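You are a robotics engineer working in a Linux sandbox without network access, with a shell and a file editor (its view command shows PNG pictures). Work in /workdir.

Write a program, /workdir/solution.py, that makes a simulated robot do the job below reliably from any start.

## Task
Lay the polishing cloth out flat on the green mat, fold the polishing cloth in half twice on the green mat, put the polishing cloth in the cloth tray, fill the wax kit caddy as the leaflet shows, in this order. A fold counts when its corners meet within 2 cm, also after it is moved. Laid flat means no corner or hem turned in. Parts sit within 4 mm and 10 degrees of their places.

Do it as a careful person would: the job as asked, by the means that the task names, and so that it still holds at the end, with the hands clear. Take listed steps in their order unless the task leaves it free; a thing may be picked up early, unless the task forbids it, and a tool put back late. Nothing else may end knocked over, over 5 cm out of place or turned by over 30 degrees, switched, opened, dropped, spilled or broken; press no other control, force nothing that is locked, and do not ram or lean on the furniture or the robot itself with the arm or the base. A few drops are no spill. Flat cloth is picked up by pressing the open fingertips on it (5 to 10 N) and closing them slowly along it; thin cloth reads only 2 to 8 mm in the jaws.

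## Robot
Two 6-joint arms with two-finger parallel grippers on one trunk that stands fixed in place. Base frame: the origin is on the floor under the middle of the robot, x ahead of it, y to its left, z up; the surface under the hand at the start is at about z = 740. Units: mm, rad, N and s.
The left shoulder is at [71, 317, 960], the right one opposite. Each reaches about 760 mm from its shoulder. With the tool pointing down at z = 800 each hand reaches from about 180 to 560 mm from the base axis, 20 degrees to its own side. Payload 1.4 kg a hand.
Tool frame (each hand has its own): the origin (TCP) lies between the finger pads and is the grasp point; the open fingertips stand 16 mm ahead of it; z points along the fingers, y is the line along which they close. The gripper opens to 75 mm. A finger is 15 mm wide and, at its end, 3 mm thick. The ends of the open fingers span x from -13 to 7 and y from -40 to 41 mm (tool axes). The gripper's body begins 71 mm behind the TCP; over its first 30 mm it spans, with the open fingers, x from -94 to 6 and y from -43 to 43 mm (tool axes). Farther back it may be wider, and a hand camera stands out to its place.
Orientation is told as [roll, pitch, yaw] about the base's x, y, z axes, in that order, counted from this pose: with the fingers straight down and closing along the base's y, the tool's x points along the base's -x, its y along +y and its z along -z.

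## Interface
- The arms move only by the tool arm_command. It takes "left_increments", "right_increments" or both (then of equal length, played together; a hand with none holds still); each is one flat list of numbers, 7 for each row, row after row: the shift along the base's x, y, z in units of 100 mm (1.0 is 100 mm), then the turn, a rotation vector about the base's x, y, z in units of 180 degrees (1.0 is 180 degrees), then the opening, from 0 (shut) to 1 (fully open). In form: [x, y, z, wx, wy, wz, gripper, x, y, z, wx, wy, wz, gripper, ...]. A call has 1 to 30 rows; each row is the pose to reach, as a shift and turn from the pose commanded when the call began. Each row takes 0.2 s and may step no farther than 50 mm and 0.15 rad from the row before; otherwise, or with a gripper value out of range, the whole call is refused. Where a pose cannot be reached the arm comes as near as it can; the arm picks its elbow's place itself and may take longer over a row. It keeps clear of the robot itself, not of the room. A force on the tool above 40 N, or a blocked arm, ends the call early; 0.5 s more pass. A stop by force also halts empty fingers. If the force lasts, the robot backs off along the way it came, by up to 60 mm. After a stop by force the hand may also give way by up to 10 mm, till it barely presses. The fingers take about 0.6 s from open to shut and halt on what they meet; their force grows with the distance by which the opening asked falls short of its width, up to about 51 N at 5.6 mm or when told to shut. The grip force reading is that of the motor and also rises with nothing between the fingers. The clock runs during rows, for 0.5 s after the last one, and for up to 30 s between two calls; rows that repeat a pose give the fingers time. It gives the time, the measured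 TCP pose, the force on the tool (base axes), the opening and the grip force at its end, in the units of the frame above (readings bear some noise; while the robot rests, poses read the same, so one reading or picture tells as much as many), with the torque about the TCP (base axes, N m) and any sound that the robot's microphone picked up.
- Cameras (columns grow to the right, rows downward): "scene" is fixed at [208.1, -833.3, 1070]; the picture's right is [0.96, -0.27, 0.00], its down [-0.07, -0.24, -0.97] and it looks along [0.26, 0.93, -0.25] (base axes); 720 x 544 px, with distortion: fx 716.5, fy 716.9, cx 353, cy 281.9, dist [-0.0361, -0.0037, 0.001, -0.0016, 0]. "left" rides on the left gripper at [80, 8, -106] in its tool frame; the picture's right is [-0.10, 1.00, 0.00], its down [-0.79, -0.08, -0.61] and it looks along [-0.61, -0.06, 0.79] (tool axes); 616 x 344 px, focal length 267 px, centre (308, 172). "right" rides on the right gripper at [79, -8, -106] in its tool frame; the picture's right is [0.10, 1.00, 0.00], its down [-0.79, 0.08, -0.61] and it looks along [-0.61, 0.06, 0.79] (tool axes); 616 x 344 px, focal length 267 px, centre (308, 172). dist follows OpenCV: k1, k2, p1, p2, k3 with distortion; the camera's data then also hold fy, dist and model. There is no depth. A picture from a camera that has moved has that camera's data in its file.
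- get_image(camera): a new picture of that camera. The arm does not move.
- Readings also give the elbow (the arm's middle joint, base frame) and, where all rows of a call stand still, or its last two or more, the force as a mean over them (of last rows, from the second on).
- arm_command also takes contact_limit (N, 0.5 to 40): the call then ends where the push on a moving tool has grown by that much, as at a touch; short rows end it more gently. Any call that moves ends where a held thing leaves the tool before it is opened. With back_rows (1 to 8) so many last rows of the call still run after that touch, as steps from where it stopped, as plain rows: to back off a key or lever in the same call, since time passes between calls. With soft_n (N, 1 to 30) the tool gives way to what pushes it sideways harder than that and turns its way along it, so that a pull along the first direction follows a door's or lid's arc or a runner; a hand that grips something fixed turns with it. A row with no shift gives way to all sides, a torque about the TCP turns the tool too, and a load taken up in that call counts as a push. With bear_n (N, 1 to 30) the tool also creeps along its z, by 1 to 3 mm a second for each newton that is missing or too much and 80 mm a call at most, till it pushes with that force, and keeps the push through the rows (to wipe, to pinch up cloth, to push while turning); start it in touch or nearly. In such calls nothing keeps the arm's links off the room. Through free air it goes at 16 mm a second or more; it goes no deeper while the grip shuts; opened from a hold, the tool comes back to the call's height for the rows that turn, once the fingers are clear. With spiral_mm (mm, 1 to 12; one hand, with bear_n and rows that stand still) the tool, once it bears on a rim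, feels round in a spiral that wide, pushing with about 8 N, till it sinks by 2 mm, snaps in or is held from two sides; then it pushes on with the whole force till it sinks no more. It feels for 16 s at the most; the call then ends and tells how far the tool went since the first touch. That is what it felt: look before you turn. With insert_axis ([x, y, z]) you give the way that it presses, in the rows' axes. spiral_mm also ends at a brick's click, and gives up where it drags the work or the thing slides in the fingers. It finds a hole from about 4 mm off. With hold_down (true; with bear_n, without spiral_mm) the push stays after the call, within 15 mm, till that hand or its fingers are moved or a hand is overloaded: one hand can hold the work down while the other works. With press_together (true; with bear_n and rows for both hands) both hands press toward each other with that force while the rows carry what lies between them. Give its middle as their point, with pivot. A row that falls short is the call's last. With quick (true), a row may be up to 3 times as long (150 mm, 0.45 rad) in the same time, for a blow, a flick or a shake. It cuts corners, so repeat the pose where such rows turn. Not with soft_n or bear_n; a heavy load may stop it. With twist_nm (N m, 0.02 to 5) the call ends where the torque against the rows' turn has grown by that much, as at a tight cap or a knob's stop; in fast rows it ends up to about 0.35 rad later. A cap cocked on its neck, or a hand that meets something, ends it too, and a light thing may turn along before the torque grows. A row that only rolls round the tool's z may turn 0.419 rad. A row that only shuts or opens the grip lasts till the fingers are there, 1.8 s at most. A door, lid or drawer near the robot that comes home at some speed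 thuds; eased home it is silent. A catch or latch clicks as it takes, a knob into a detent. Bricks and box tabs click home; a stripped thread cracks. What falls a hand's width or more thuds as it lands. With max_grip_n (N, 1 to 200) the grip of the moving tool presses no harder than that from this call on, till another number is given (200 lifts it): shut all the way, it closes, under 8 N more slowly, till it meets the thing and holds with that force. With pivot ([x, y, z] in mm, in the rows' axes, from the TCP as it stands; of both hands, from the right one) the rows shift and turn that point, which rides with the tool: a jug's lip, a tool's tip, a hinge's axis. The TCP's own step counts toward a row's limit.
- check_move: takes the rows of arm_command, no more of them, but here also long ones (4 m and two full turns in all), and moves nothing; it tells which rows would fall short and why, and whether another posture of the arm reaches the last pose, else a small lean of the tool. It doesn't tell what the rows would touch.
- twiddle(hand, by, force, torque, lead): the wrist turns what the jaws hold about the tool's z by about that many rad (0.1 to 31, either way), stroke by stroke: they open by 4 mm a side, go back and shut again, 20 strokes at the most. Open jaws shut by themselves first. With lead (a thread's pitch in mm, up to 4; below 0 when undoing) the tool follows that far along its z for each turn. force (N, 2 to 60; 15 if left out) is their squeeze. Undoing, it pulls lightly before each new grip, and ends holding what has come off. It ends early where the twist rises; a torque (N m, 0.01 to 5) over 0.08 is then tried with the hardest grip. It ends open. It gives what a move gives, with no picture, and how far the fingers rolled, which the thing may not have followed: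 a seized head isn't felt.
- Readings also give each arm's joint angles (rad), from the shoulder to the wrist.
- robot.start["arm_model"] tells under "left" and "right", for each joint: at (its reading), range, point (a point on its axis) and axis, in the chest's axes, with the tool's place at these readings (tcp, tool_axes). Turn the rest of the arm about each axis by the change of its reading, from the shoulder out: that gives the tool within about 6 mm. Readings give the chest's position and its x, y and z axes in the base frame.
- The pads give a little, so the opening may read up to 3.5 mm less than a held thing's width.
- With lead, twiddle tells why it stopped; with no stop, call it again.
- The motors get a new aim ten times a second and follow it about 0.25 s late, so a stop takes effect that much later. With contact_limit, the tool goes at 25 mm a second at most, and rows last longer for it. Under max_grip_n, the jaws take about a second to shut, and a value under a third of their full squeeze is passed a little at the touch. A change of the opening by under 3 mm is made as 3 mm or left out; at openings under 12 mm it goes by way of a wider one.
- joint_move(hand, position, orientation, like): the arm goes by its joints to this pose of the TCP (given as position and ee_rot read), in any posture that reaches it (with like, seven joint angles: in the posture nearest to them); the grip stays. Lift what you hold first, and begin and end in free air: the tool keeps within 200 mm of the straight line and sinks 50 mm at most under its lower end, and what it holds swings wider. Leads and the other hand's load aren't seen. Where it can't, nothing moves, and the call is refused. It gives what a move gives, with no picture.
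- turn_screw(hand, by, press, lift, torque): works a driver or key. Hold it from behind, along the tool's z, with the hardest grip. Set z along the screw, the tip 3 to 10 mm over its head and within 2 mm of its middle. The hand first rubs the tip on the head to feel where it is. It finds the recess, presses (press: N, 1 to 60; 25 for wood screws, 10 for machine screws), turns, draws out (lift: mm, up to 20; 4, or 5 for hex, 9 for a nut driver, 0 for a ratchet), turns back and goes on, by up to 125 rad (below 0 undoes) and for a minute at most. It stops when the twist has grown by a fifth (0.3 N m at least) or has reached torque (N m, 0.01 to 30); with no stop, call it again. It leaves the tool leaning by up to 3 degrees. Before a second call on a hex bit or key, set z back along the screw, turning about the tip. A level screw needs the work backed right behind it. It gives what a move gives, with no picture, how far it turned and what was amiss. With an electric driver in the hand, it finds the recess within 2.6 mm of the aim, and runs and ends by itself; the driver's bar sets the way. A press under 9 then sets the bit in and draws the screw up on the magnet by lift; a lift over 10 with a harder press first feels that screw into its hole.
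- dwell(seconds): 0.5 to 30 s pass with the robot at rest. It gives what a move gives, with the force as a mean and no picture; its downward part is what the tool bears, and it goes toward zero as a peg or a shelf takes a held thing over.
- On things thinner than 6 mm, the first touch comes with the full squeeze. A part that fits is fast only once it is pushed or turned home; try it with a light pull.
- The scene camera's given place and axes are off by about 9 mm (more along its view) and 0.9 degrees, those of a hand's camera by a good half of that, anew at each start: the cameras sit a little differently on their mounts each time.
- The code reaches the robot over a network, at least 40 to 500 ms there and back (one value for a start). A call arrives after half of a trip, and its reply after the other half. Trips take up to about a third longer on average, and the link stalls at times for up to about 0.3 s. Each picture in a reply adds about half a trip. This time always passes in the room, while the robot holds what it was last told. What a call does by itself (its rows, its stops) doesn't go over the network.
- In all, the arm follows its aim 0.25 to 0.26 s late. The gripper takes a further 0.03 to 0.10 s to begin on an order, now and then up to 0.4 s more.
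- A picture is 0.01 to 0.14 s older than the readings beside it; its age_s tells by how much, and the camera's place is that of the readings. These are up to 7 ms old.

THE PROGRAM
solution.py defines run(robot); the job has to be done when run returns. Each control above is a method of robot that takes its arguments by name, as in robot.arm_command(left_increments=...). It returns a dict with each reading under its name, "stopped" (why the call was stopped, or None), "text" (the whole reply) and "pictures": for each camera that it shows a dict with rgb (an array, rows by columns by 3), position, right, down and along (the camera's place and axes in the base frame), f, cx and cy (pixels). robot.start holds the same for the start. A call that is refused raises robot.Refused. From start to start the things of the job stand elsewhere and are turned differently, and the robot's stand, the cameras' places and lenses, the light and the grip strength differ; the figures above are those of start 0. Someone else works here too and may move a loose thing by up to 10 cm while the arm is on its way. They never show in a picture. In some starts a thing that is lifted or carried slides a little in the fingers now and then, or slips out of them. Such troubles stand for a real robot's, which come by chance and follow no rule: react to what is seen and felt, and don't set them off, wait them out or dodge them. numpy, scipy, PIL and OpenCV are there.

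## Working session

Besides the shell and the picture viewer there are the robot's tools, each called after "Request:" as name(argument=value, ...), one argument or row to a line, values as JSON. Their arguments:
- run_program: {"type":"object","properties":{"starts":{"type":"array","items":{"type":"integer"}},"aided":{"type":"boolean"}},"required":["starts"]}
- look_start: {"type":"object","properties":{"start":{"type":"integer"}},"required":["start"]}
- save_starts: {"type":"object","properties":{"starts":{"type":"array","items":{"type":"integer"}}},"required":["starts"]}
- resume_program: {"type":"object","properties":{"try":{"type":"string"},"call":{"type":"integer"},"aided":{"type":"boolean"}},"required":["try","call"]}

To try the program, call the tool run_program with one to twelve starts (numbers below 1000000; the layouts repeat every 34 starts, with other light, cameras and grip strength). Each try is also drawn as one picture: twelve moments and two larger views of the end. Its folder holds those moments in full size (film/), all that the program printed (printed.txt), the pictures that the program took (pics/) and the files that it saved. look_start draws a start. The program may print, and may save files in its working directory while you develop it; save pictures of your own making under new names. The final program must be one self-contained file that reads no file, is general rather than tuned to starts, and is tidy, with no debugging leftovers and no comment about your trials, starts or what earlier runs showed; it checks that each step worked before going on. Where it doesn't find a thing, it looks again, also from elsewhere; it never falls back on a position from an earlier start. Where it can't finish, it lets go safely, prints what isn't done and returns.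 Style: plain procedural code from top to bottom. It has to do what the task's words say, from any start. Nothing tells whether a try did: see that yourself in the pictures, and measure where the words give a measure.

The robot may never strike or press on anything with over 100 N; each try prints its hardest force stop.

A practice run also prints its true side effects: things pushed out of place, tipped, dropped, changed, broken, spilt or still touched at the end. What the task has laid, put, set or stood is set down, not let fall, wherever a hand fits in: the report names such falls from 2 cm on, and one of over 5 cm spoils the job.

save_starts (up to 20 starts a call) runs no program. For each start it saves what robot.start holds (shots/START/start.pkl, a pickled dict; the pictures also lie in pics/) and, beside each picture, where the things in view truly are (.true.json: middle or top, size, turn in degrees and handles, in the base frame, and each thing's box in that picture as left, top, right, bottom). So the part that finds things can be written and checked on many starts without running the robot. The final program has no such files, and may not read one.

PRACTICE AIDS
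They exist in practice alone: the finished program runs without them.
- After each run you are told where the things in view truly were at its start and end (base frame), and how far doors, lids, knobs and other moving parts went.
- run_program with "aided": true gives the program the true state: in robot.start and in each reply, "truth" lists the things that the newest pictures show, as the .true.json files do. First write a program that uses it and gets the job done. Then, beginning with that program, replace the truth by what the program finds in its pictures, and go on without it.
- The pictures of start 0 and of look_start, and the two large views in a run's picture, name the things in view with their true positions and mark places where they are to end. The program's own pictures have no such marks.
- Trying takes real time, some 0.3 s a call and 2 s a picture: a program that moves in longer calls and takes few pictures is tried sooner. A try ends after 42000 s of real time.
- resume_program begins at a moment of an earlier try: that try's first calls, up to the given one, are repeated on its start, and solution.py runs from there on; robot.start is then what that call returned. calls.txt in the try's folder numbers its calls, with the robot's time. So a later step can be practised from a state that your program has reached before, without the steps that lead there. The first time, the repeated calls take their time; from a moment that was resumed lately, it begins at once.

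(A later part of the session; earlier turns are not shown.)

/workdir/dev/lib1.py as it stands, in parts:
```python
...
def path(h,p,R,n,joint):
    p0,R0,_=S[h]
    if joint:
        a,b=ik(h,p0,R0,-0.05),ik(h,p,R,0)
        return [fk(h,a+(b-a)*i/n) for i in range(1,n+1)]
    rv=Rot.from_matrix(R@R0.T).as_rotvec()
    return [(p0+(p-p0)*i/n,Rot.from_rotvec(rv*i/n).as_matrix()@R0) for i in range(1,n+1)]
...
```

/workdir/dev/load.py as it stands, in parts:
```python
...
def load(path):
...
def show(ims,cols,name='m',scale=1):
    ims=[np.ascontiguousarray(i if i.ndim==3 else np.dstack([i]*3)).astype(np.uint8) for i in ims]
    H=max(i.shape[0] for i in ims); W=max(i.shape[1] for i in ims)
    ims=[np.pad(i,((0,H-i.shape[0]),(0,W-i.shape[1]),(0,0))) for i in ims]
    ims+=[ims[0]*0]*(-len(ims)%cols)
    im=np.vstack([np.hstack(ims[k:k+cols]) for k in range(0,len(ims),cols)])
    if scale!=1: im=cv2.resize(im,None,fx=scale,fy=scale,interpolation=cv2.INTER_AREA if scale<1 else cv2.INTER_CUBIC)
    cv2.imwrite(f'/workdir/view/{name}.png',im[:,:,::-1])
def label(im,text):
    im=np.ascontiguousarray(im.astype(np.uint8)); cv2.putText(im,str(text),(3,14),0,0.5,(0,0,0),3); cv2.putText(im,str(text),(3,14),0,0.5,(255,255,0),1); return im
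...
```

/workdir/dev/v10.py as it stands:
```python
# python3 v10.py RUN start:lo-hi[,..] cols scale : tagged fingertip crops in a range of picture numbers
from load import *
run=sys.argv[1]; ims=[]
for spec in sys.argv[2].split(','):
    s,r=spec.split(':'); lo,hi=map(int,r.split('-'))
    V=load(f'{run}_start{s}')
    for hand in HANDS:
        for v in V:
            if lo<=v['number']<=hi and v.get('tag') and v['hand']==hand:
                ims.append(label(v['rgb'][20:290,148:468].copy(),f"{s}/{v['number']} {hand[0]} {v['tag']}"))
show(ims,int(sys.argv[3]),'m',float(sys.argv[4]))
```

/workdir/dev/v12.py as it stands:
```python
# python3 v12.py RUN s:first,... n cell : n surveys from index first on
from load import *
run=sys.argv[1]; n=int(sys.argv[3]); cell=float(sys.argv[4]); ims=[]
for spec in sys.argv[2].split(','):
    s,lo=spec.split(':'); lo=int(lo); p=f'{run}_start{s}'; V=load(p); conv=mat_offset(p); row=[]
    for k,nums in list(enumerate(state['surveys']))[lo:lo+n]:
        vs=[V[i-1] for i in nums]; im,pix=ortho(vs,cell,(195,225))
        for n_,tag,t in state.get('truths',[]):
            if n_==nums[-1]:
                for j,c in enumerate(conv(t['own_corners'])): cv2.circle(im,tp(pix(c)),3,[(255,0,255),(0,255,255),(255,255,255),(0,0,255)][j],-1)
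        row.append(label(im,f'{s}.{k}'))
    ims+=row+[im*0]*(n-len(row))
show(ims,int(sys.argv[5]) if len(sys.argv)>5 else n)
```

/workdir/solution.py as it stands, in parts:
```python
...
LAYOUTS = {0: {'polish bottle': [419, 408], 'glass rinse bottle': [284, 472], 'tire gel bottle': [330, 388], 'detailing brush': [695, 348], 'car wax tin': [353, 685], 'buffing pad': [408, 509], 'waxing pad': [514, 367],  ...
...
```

View /workdir/view/m.png

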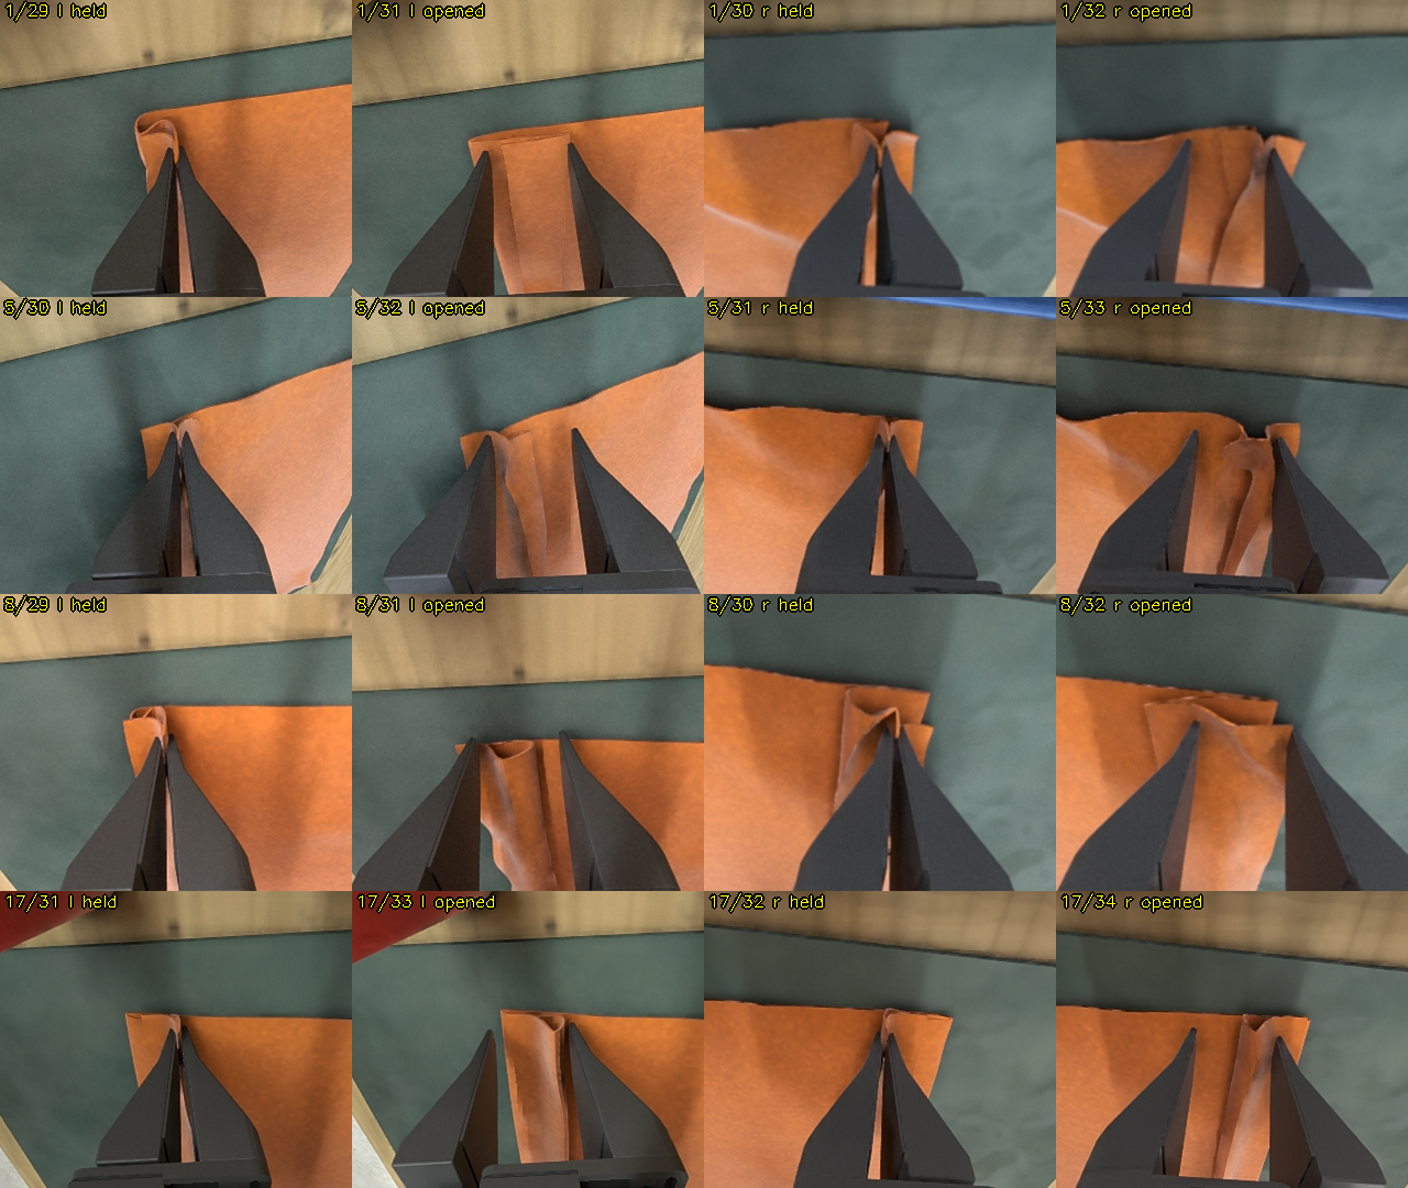

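```bash
cd /workdir; for s in 0 2 4 11 13; do echo "== $s"; grep -E "SURVEY|DONE chain|TRACES" runs/021_start$s/log.txt | cut -c14-175 | grep -B3 "DONE chain"; done
```

```text
== 0
SURVEY 6 left 1 [-118.7   56.2] [(-120, 55, 95, 1.7)]
SURVEY 7 left 1 [-119.9   54.5] [(-120, 53, 94, 1.6)]
SURVEY 8 left 1 [-120.4   52.9] [(-122, 51, 94, 1.8)]
DONE chain False
== 2
SURVEY 3 right 2 [ -38.4 -111.3] [(-136, -106, 92, 2.3)]
SURVEY 4 left 2 [-49.5 -35.2] [(-42, -71, 97, 2.1)]
SURVEY 5 left 2 [-58.9   5.8] [(21, -16, 94, 1.9)]
DONE chain False
--
SURVEY 10 left 2 [-54.3 -40.7] [(-78, -23, 100, 1.8), (-46, -86, 102, 1.3)]
TRACES [15.4 19. ]
SURVEY 11 right 1 [-45.  -81.8] []
DONE chain False
== 4
SURVEY 2 left 2 [-83.  105.4] [(30, 108, 95, 1.6), (-178, 116, 94, 6.5)]
SURVEY 3 right 2 [-93.3  20.8] [(-82, 72, 96, 2.1)]
SURVEY 4 right 1 [-98.1 -21. ] []
DONE chain False
--
SURVEY 9 right 2 [-95.9  21.3] [(-56, 55, 135, 5.5), (-81, 11, 98, 1.7)]
TRACES [ 4.5 56.8]
SURVEY 10 left 1 [-91.   63.1] []
DONE chain False
== 11
SURVEY 3 left 2 [-109.3  -12.8] [(-102, 20, 102, 1.6), (-35, -88, 110, 2.0)]
TRACES [39.9  7. ]
SURVEY 4 right 1 [-105.4  -54.7] []
DONE chain False
--
SURVEY 7 right 2 [ -82.5 -103. ] [(-113, -127, 130, 1.8), (13, -46, 112, 2.6), (-163, -134, 52, 4.3)]
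SURVEY 8 left 2 [-112.7  -17. ] [(-107, 20, 103, 2.3), (-18, -87, 138, 4.3)]
SURVEY 9 right 1 [-109.   -58.8] []
DONE chain False
== 13
SURVEY 0 left 2 [0.2 0.1] [(42, -69, 139, 2.8), (20, -6, 132, 3.7), (-26, 10, 119, 3.6), (-84, -10, 96, 4.7), (-147, -64, 125, 2.5)]
SURVEY 1 right 1 [ -83.7 -114.4] [(-20, -75, 119, 5.1), (-69, -81, 102, 2.5)]
DONE chain False
--
SURVEY 6 left 2 [-111.6    3.8] [(-64, -22, 99, 2.2)]
SURVEY 7 left 2 [-64.1 -21.9] [(-64, -21, 98, 1.6)]
SURVEY 8 right 1 [ -90.3 -125.4] [(-91, -104, 115, 3.5)]
DONE chain False
```

```bash
cd /workdir/dev; python3 v12.py 021 2:4,2:10,4:3,4:9,11:3,11:8,0:5,13:7 2 1.5 6
```

```text
(no output)
```

View /workdir/view/m.png

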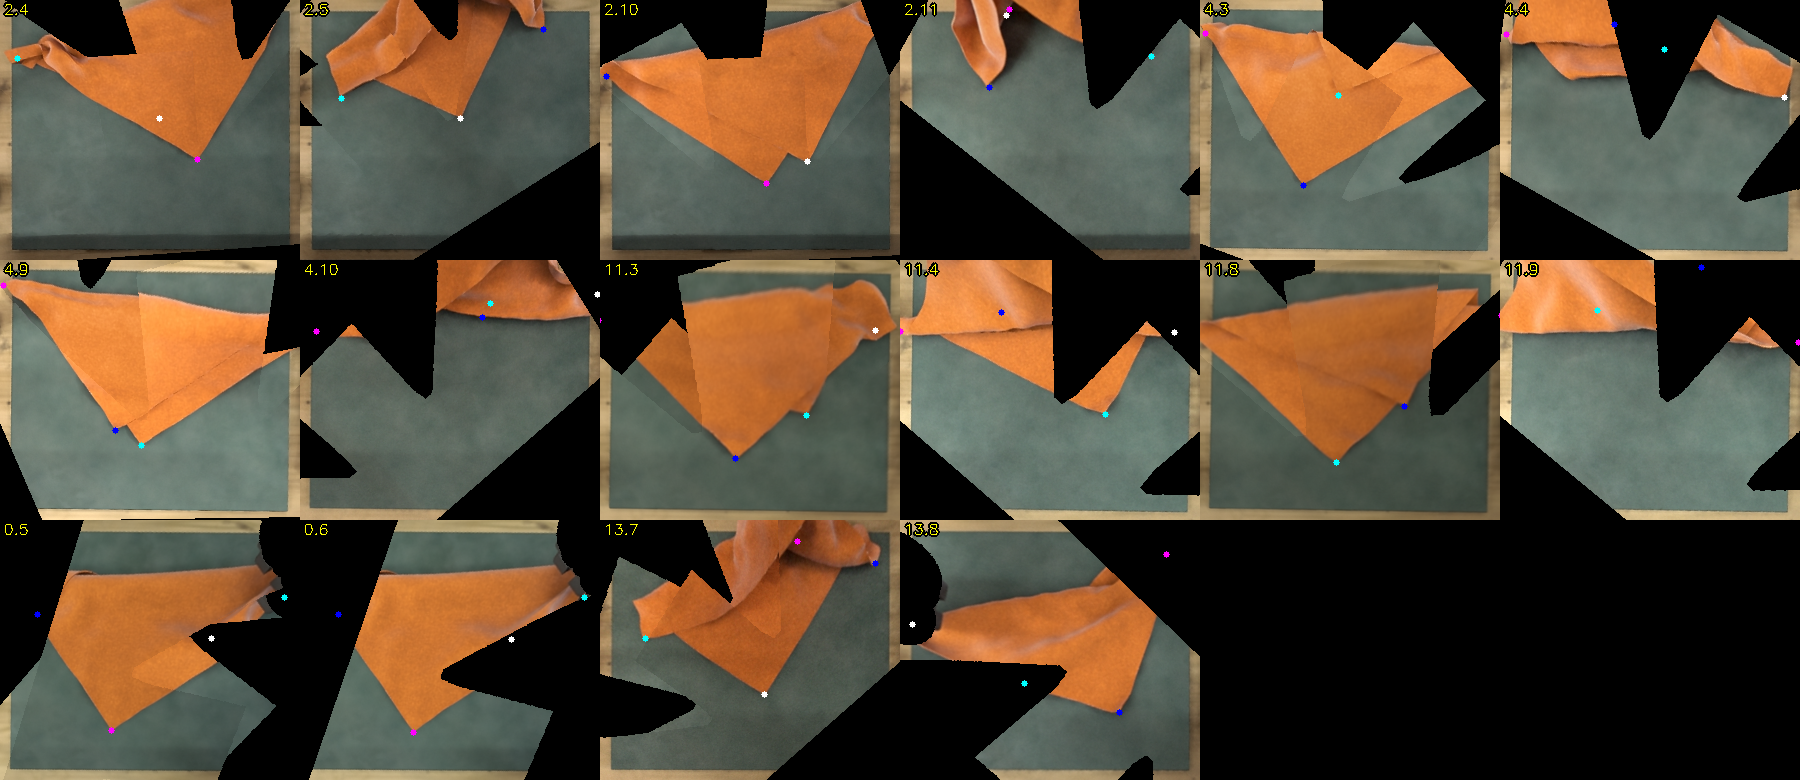

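```bash
cd /workdir; awk '$1>236 && $1<258' runs/021_start0/log.txt | grep -v "mat points" | cut -c1-170; cd dev; python3 v10.py 021 0:28-40 4 1.1
```

```text
 237.2  1497   left 4 rows to [380.9  94.3 915.8] off [ 1.5 -3.   9.7] F [-3.1, 3.9, -0.3] w 75.0  
 237.2  1498   picture 29 left
 237.2  1501 TRUTH survey [[-120, 57, 1], [82, -200, 1], [19, -91, 1], [53, 170, 3]] open 0.52 top 27.0 sides [327. 126. 263. 207.] diag [203. 371.]
 237.2  1501 SURVEY 5 left 2 [-120.    69.4] [(-119, 56, 94, 0.9)]
 237.2  1501 ACT take left [-118.7   56.2]
 240.8  1523   left 12 rows to [366.3 167.5 801.5] off [ 1.  -3.6 10.9] F [-1.2, 0.4, 2.7] w 48.0  
 241.8  1531   left 2 rows to [366.3 167.5 775.5] off [ 1.9 -2.2 11.5] F [-0.6, 0.0, 2.1] w 48.0  
 242.5  1536   settle [array([-5.2,  1.1,  0.1])]
 243.3  1542   settle [array([-4.3,  2.6, -0.2])]
 244.8  1552   left 4 rows to [366.3 167.5 761.5] off [-1.6 -2.7  0.5] F [1.0, -0.6, 5.6] w 47.8  
 244.8  1553   picture 30 left
 249.9  1601   left 14 rows to [366.3 167.5 761.5] off [ 2.  -0.1 -0. ] F [0.0, 0.8, 4.0] w 0.0  
 251.1  1611   left 3 rows to [366.3 167.5 786.5] off [ 1.3 -0.1  8.6] F [-0.2, -0.2, -2.6] w 0.0  
 251.1  1611 PINCHED [('left', 0.0, 0, -57, 0)]
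 252.8  1622   left 3 rows to [366.3 167.5 786.5] off [ 3.1 -1.4 10.3] F [2.2, -1.8, -1.5] w 40.0  
 254.2  1631   left 4 rows to [366.3 167.5 861.5] off [ 2.6 -0.2  6.3] F [0.2, -0.3, -1.7] w 40.0  
 256.6  1649   left 9 rows to [305.  134.6 916.8] off [ 2.  -1.5  6.4] F [1.5, -2.2, -0.2] w 75.0  
 256.6  1651   picture 31 left
 256.6  1654 TRUTH survey [[-123, 54, 1], [81, -200, 1], [18, -91, 1], [53, 169, 3]] open 0.52 top 28.0 sides [326. 126. 262. 210.] diag [202. 370.]
 256.6  1654 SURVEY 6 left 1 [-118.7   56.2] [(-120, 55, 95, 1.7)]
 256.6  1654 ACT take left [-119.9   54.5]
```

View /workdir/view/m.png

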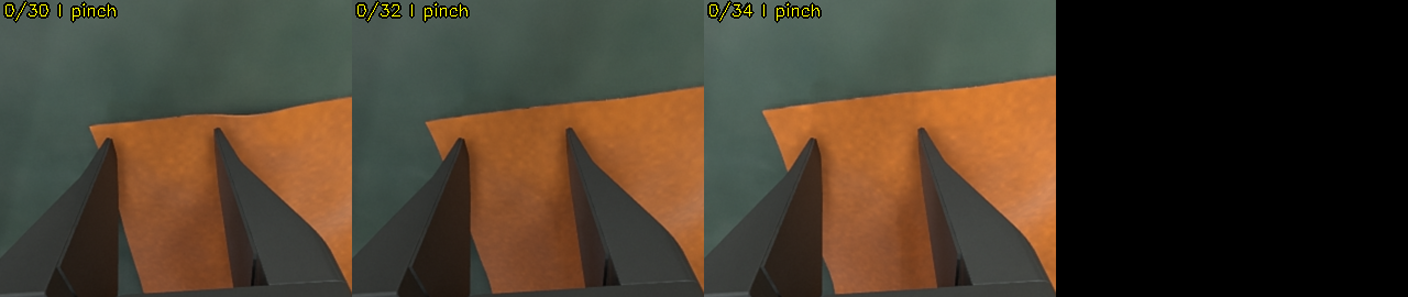

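```bash
cd /workdir; awk '$1>150 && $1<237' runs/021_start0/log.txt | grep -E " left|TEXT" | grep -v -E "picture|SURVEY" | cut -c1-200 | awk 'NR>0' | tail -32; sed -n '/^def line_rows/,/^def command_afresh/p' src/p2_motion.py | head -30
```

```text
 155.0   963   right 14 rows to [319.5  -6.5 761.4] off [-1.5  1.3  2.8] F [0.5, 0.1, -0.2] w 4.6 stopped in row 11 (right hand): the held thing left the tool; the commanded pose is now the measured o
 155.0   963   TEXT stopped in row 11 (right hand): the held thing left the tool; the commanded pose is now the measured one ['stopped in row 11 (right hand): the held thing left the tool; the command
 162.5  1012   left 15 rows to [ 227.6  277.7 1019. ] off [ 2.5 -2.4 10. ] F [2.0, -0.7, 1.6] w 2.6  
 167.2  1055   left 19 rows to [501.1 305.9 764. ] off [ 1.8 -2.3  8.3] F [8.5, 0.2, -1.6] w 2.6  
 169.5  1078   left 3 rows to [501.1 305.9 764. ] off [ 0.2 -3.   6.6] F [-0.3, 0.3, 0.1] w 39.6  
 170.9  1088   left 4 rows to [501.1 305.9 839. ] off [ 1.3 -4.3  5.1] F [-3.8, -0.8, -1.3] w 39.6  
 178.0  1106   left 8 rows to [304.2 101.7 917.1] off [ 1.  -2.5  8.3] F [6.7, -0.3, -0.6] w 74.6  
 179.9  1113   left 5 rows to [433.9  89.9 928.5] off [ 1.5 -3.6 10.9] F [1.8, -0.6, 0.3] w 74.6  
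 181.7  1118   left 4 rows to [409.9 157.7 916.1] off [ 1.9 -2.5 10.8] F [0.0, -0.7, 1.2] w 74.6  
 181.7  1121 ACT take left [-104.9   42.1]
 186.8  1133   left 19 rows to [379.1 156.6 801.5] off [ 2.7 -1.  12.4] F [1.2, 0.3, 1.9] w 47.6  
 187.8  1135   left 2 rows to [379.1 156.6 775.5] off [ 2.5 -1.2 10.7] F [-1.0, 1.1, 0.9] w 47.6  
 190.6  1149   left 4 rows to [379.1 156.6 761.5] off [-0.  -1.2  0. ] F [0.6, -0.6, 5.5] w 47.6  
 195.3  1190   left 14 rows to [379.1 156.6 761.5] off [ 1.2 -0.6 -0. ] F [0.6, 1.1, 4.7] w 2.2  
 196.4  1198   left 3 rows to [379.1 156.6 786.5] off [ 3.3 -0.7  6.2] F [0.4, -0.7, -1.8] w 2.2  
 199.0  1213   left 9 rows to [547.5 189.1 879.8] off [-1.7 -1.6  6. ] F [7.0, -2.6, -0.5] w 2.2  
 221.5  1373   left 13 rows to [ 223.5  268.2 1009. ] off [ 3.2 -4.4  9.1] F [2.5, -0.7, 2.7] w 2.2  
 225.8  1413   left 18 rows to [506.9 297.5 764. ] off [ 6.2 -8.8 13.1] F [-7.0, -1.1, 0.9] w 2.2  
 232.1  1460   left 3 rows to [506.9 297.5 764. ] off [ 6.8 -8.  12. ] F [-3.5, 0.2, 0.7] w 40.2  
 233.5  1470   left 4 rows to [506.8 297.5 839. ] off [ 1.7 -6.6  6.4] F [-0.3, -0.7, -3.1] w 40.2  
 235.5  1484   left 7 rows to [304.8 147.9 916.8] off [ 3.2 -3.   8. ] F [2.2, -1.7, -1.7] w 75.0  
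def line_rows(hand, start, position, axes, step):
    first = true_pose(hand, start)
    count = max(length(position - first[0]) / step, length(turn_between(first[1], axes)) / min(0.12, step / 120))
    return motor_angles(hand, *straight(first, (position, axes), int(np.ceil(count + 1e-6))))


def joint_rows(hand, start, end, step):
    shares = np.linspace(0, 1, 41)
    effort = np.r_[0, np.cumsum(row_effort(hand, start + shares[:, None] * (end - start), step, 0.12) + 1e-9)]
    shares = np.interp(np.linspace(0, effort[-1], int(np.ceil(effort[-1])) + 1)[1:], effort, shares)
    return start + shares[:, None] * (end - start)


def play(paths, grips=None, rest=0, push=0.0, drag=(0.0, 0.0), **options):
    """Run rows of motor angles, for one hand or both. Tells whether all were carried out.

    The fingertips press down with push, and sideways with drag times as much.
    """
    grips = grips or {}
    count = rest + max([len(rows) for rows in paths.values()] + [np.size(grip) for grip in grips.values()])
    tracks, pieces = {}, np.ones(count, int)
    for hand in set(paths) | set(grips):
        rows, grip = np.reshape(paths.get(hand, state["goal"][hand]), (-1, 6)), np.atleast_1d(grips.get(hand, state["grip"][hand]))
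        if np.isnan(rows).any():
            raise GiveUp("a pose is out of reach")
        aims = motor_aims(hand, prolonged(rows, count), np.outer(prolonged(np.atleast_1d(push), count), np.r_[drag, -1]))
        tracks[hand] = aims, prolonged(grip, count)
        fine = row_effort(hand, between(aims, np.arange(4 * count + 1) / 4), 46.0, 0.138).reshape(count, 4)
        pieces = np.maximum(pieces, np.ceil(4 * fine.max(1)).astype(int))
    marks = np.concatenate([row + np.arange(1, number + 1) / number for row, number in enumerate(pieces)])
```

```bash
cd /workdir/dev; python3 - <<'E'
from load import *
ims=[]
for s,t0 in ((11,'edge'),(26,'edge')):
    V=load(f'020_start{s}')
    k=[i for i,v in enumerate(V) if v.get('tag')=='edge'][0]
    sel=[v for v in V[k-2:k+6] if v.get('tag') in ('edge','pinch','pushed','lifted')][:6]
    print([(v['number'],v['hand'],v['tag']) for v in sel])
    ims+=[label(v['rgb'][30:230,108:508].copy(),f"{s}/{v['number']} {v['hand'][0]} {v['tag']}") for v in sel]+[np.zeros((200,400,3))]*(6-len(sel))
show(ims,3,'m',1.35)
E
```

```text
[(73, 'right', 'pinch'), (74, 'right', 'lifted'), (75, 'left', 'edge'), (76, 'left', 'pinch'), (77, 'left', 'lifted')]
[(76, 'right', 'pinch'), (77, 'right', 'lifted'), (78, 'left', 'edge'), (79, 'left', 'pinch'), (81, 'left', 'pushed'), (82, 'left', 'pinch')]
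```

View /workdir/view/m.png

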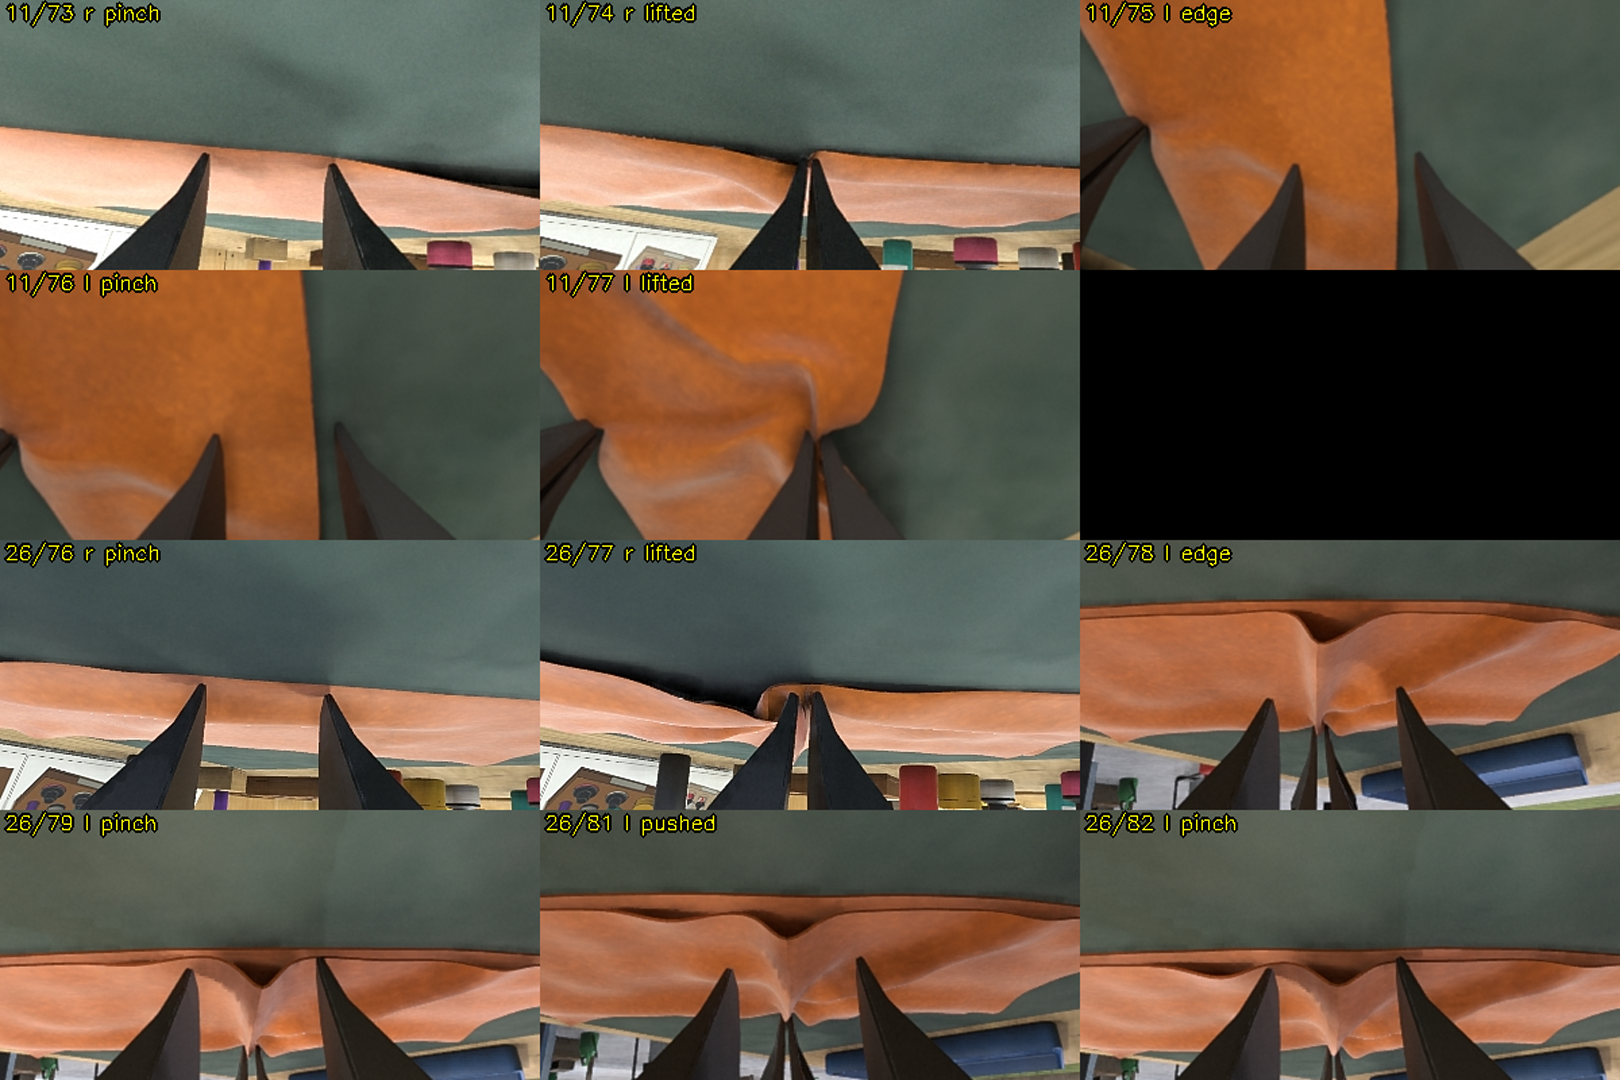

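```bash
cd /workdir; grep -E "TEXT" runs/021_start*/log.txt | grep -v "left the tool" | cut -c1-230 | head -20; grep -B4 -A1 -E "TEXT.*force" runs/021_start8/log.txt | cut -c1-170 | head -12; python3 - <<'E'
import sys; sys.path.insert(0,'/workdir')
import solution as S
for k,v in S.LAYOUTS[8].items(): print(k,v)
E
```

```text
runs/021_start0/log.txt: 307.0  2016   TEXT None ['left hand out of reach, approached as far as the arm can: row 5 (row 5: joint 4 at its end (1 is at the shoulder); short by 14.0 mm and 0.035 rad)']
runs/021_start13/log.txt: 297.6  1901   TEXT None ['left hand out of reach, approached as far as the arm can: row 14 (row 14: the arm would meet the other arm; short by 4.0 mm and 0.0 rad)']
runs/021_start13/log.txt: 299.3  1913   TEXT None ['left hand out of reach, approached as far as the arm can: row 1 (row 1: the arm would meet the other arm; short by 3.0 mm and 0.017 rad)']
runs/021_start13/log.txt: 323.2  2083   TEXT None ['right hand out of reach, approached as far as the arm can: row 1 (row 1: the arm would meet the other arm; short by 13.0 mm and 0.035 rad)']
runs/021_start17/log.txt: 496.1  3029   TEXT None ['left hand out of reach, approached as far as the arm can: row 10 (row 10: the arm would meet the other arm; short by 10.0 mm and 0.052 rad)']
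runs/021_start26/log.txt: 589.6  3407   TEXT None ['left hand out of reach, approached as far as the arm can: row 19 (row 19: the arm would meet the other arm; short by 13.0 mm and 0.052 rad)']
runs/021_start26/log.txt: 589.6  3408   TEXT afresh it found no way there; nothing moved
runs/021_start26/log.txt: 589.6  3409   TEXT afresh it found no way there; nothing moved
runs/021_start26/log.txt: 589.6  3409   TEXT afresh it found no way there; nothing moved
runs/021_start8/log.txt: 312.7  2043   TEXT None ["right hand out of reach, approached as far as the arm can: row 9 (row 9: the arm can't take that pose from this posture; short by 3.0 mm and 0.0 rad)"]
runs/021_start8/log.txt: 450.9  2674   TEXT None ['left hand out of reach, approached as far as the arm can: row 23 (row 23: the arm would meet the other arm; short by 11.0 mm and 0.0 rad)']
runs/021_start8/log.txt: 539.6  3225   TEXT stopped in row 7 (right hand): the force on the tool passed its limit at 40 N (the readings are from after the stop); the commanded pose is now the measured one ['stops so far: 1, the ha
runs/021_start9/log.txt: 358.0  2365   TEXT None ['left hand out of reach, approached as far as the arm can: row 17 (row 17: the arm would meet the other arm; short by 14.0 mm and 0.07 rad)']
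 536.1  3195   picture 65 left
 536.1  3202   picture 66 right
 539.6  3225   left 17 rows to [372.6  64.8 762.1] off [122.9 -16.6  13.3] F [-3.1, 2.2, 1.9] w 0.0 stopped in row 7 (right hand): the force on the tool passed its limit 
 539.6  3225   right 17 rows to [ 360.1 -260.7  761.5] off [96.8 -3.2 -1.6] F [-3.4, 0.5, 1.4] w 0.0 stopped in row 7 (right hand): the force on the tool passed its limit
 539.6  3225   TEXT stopped in row 7 (right hand): the force on the tool passed its limit at 40 N (the readings are from after the stop); the commanded pose is now the me
 541.9  3246   picture 67 left
polish bottle [435, 174]
glass rinse bottle [376, 352]
tire gel bottle [454, 421]
detailing brush [727, 34]
car wax tin [344, 203]
buffing pad [345, 420]
waxing pad [626, 159]
wax kit caddy [583, 339]
cloth tray [490, -455]
caddy yaw 77.0
```

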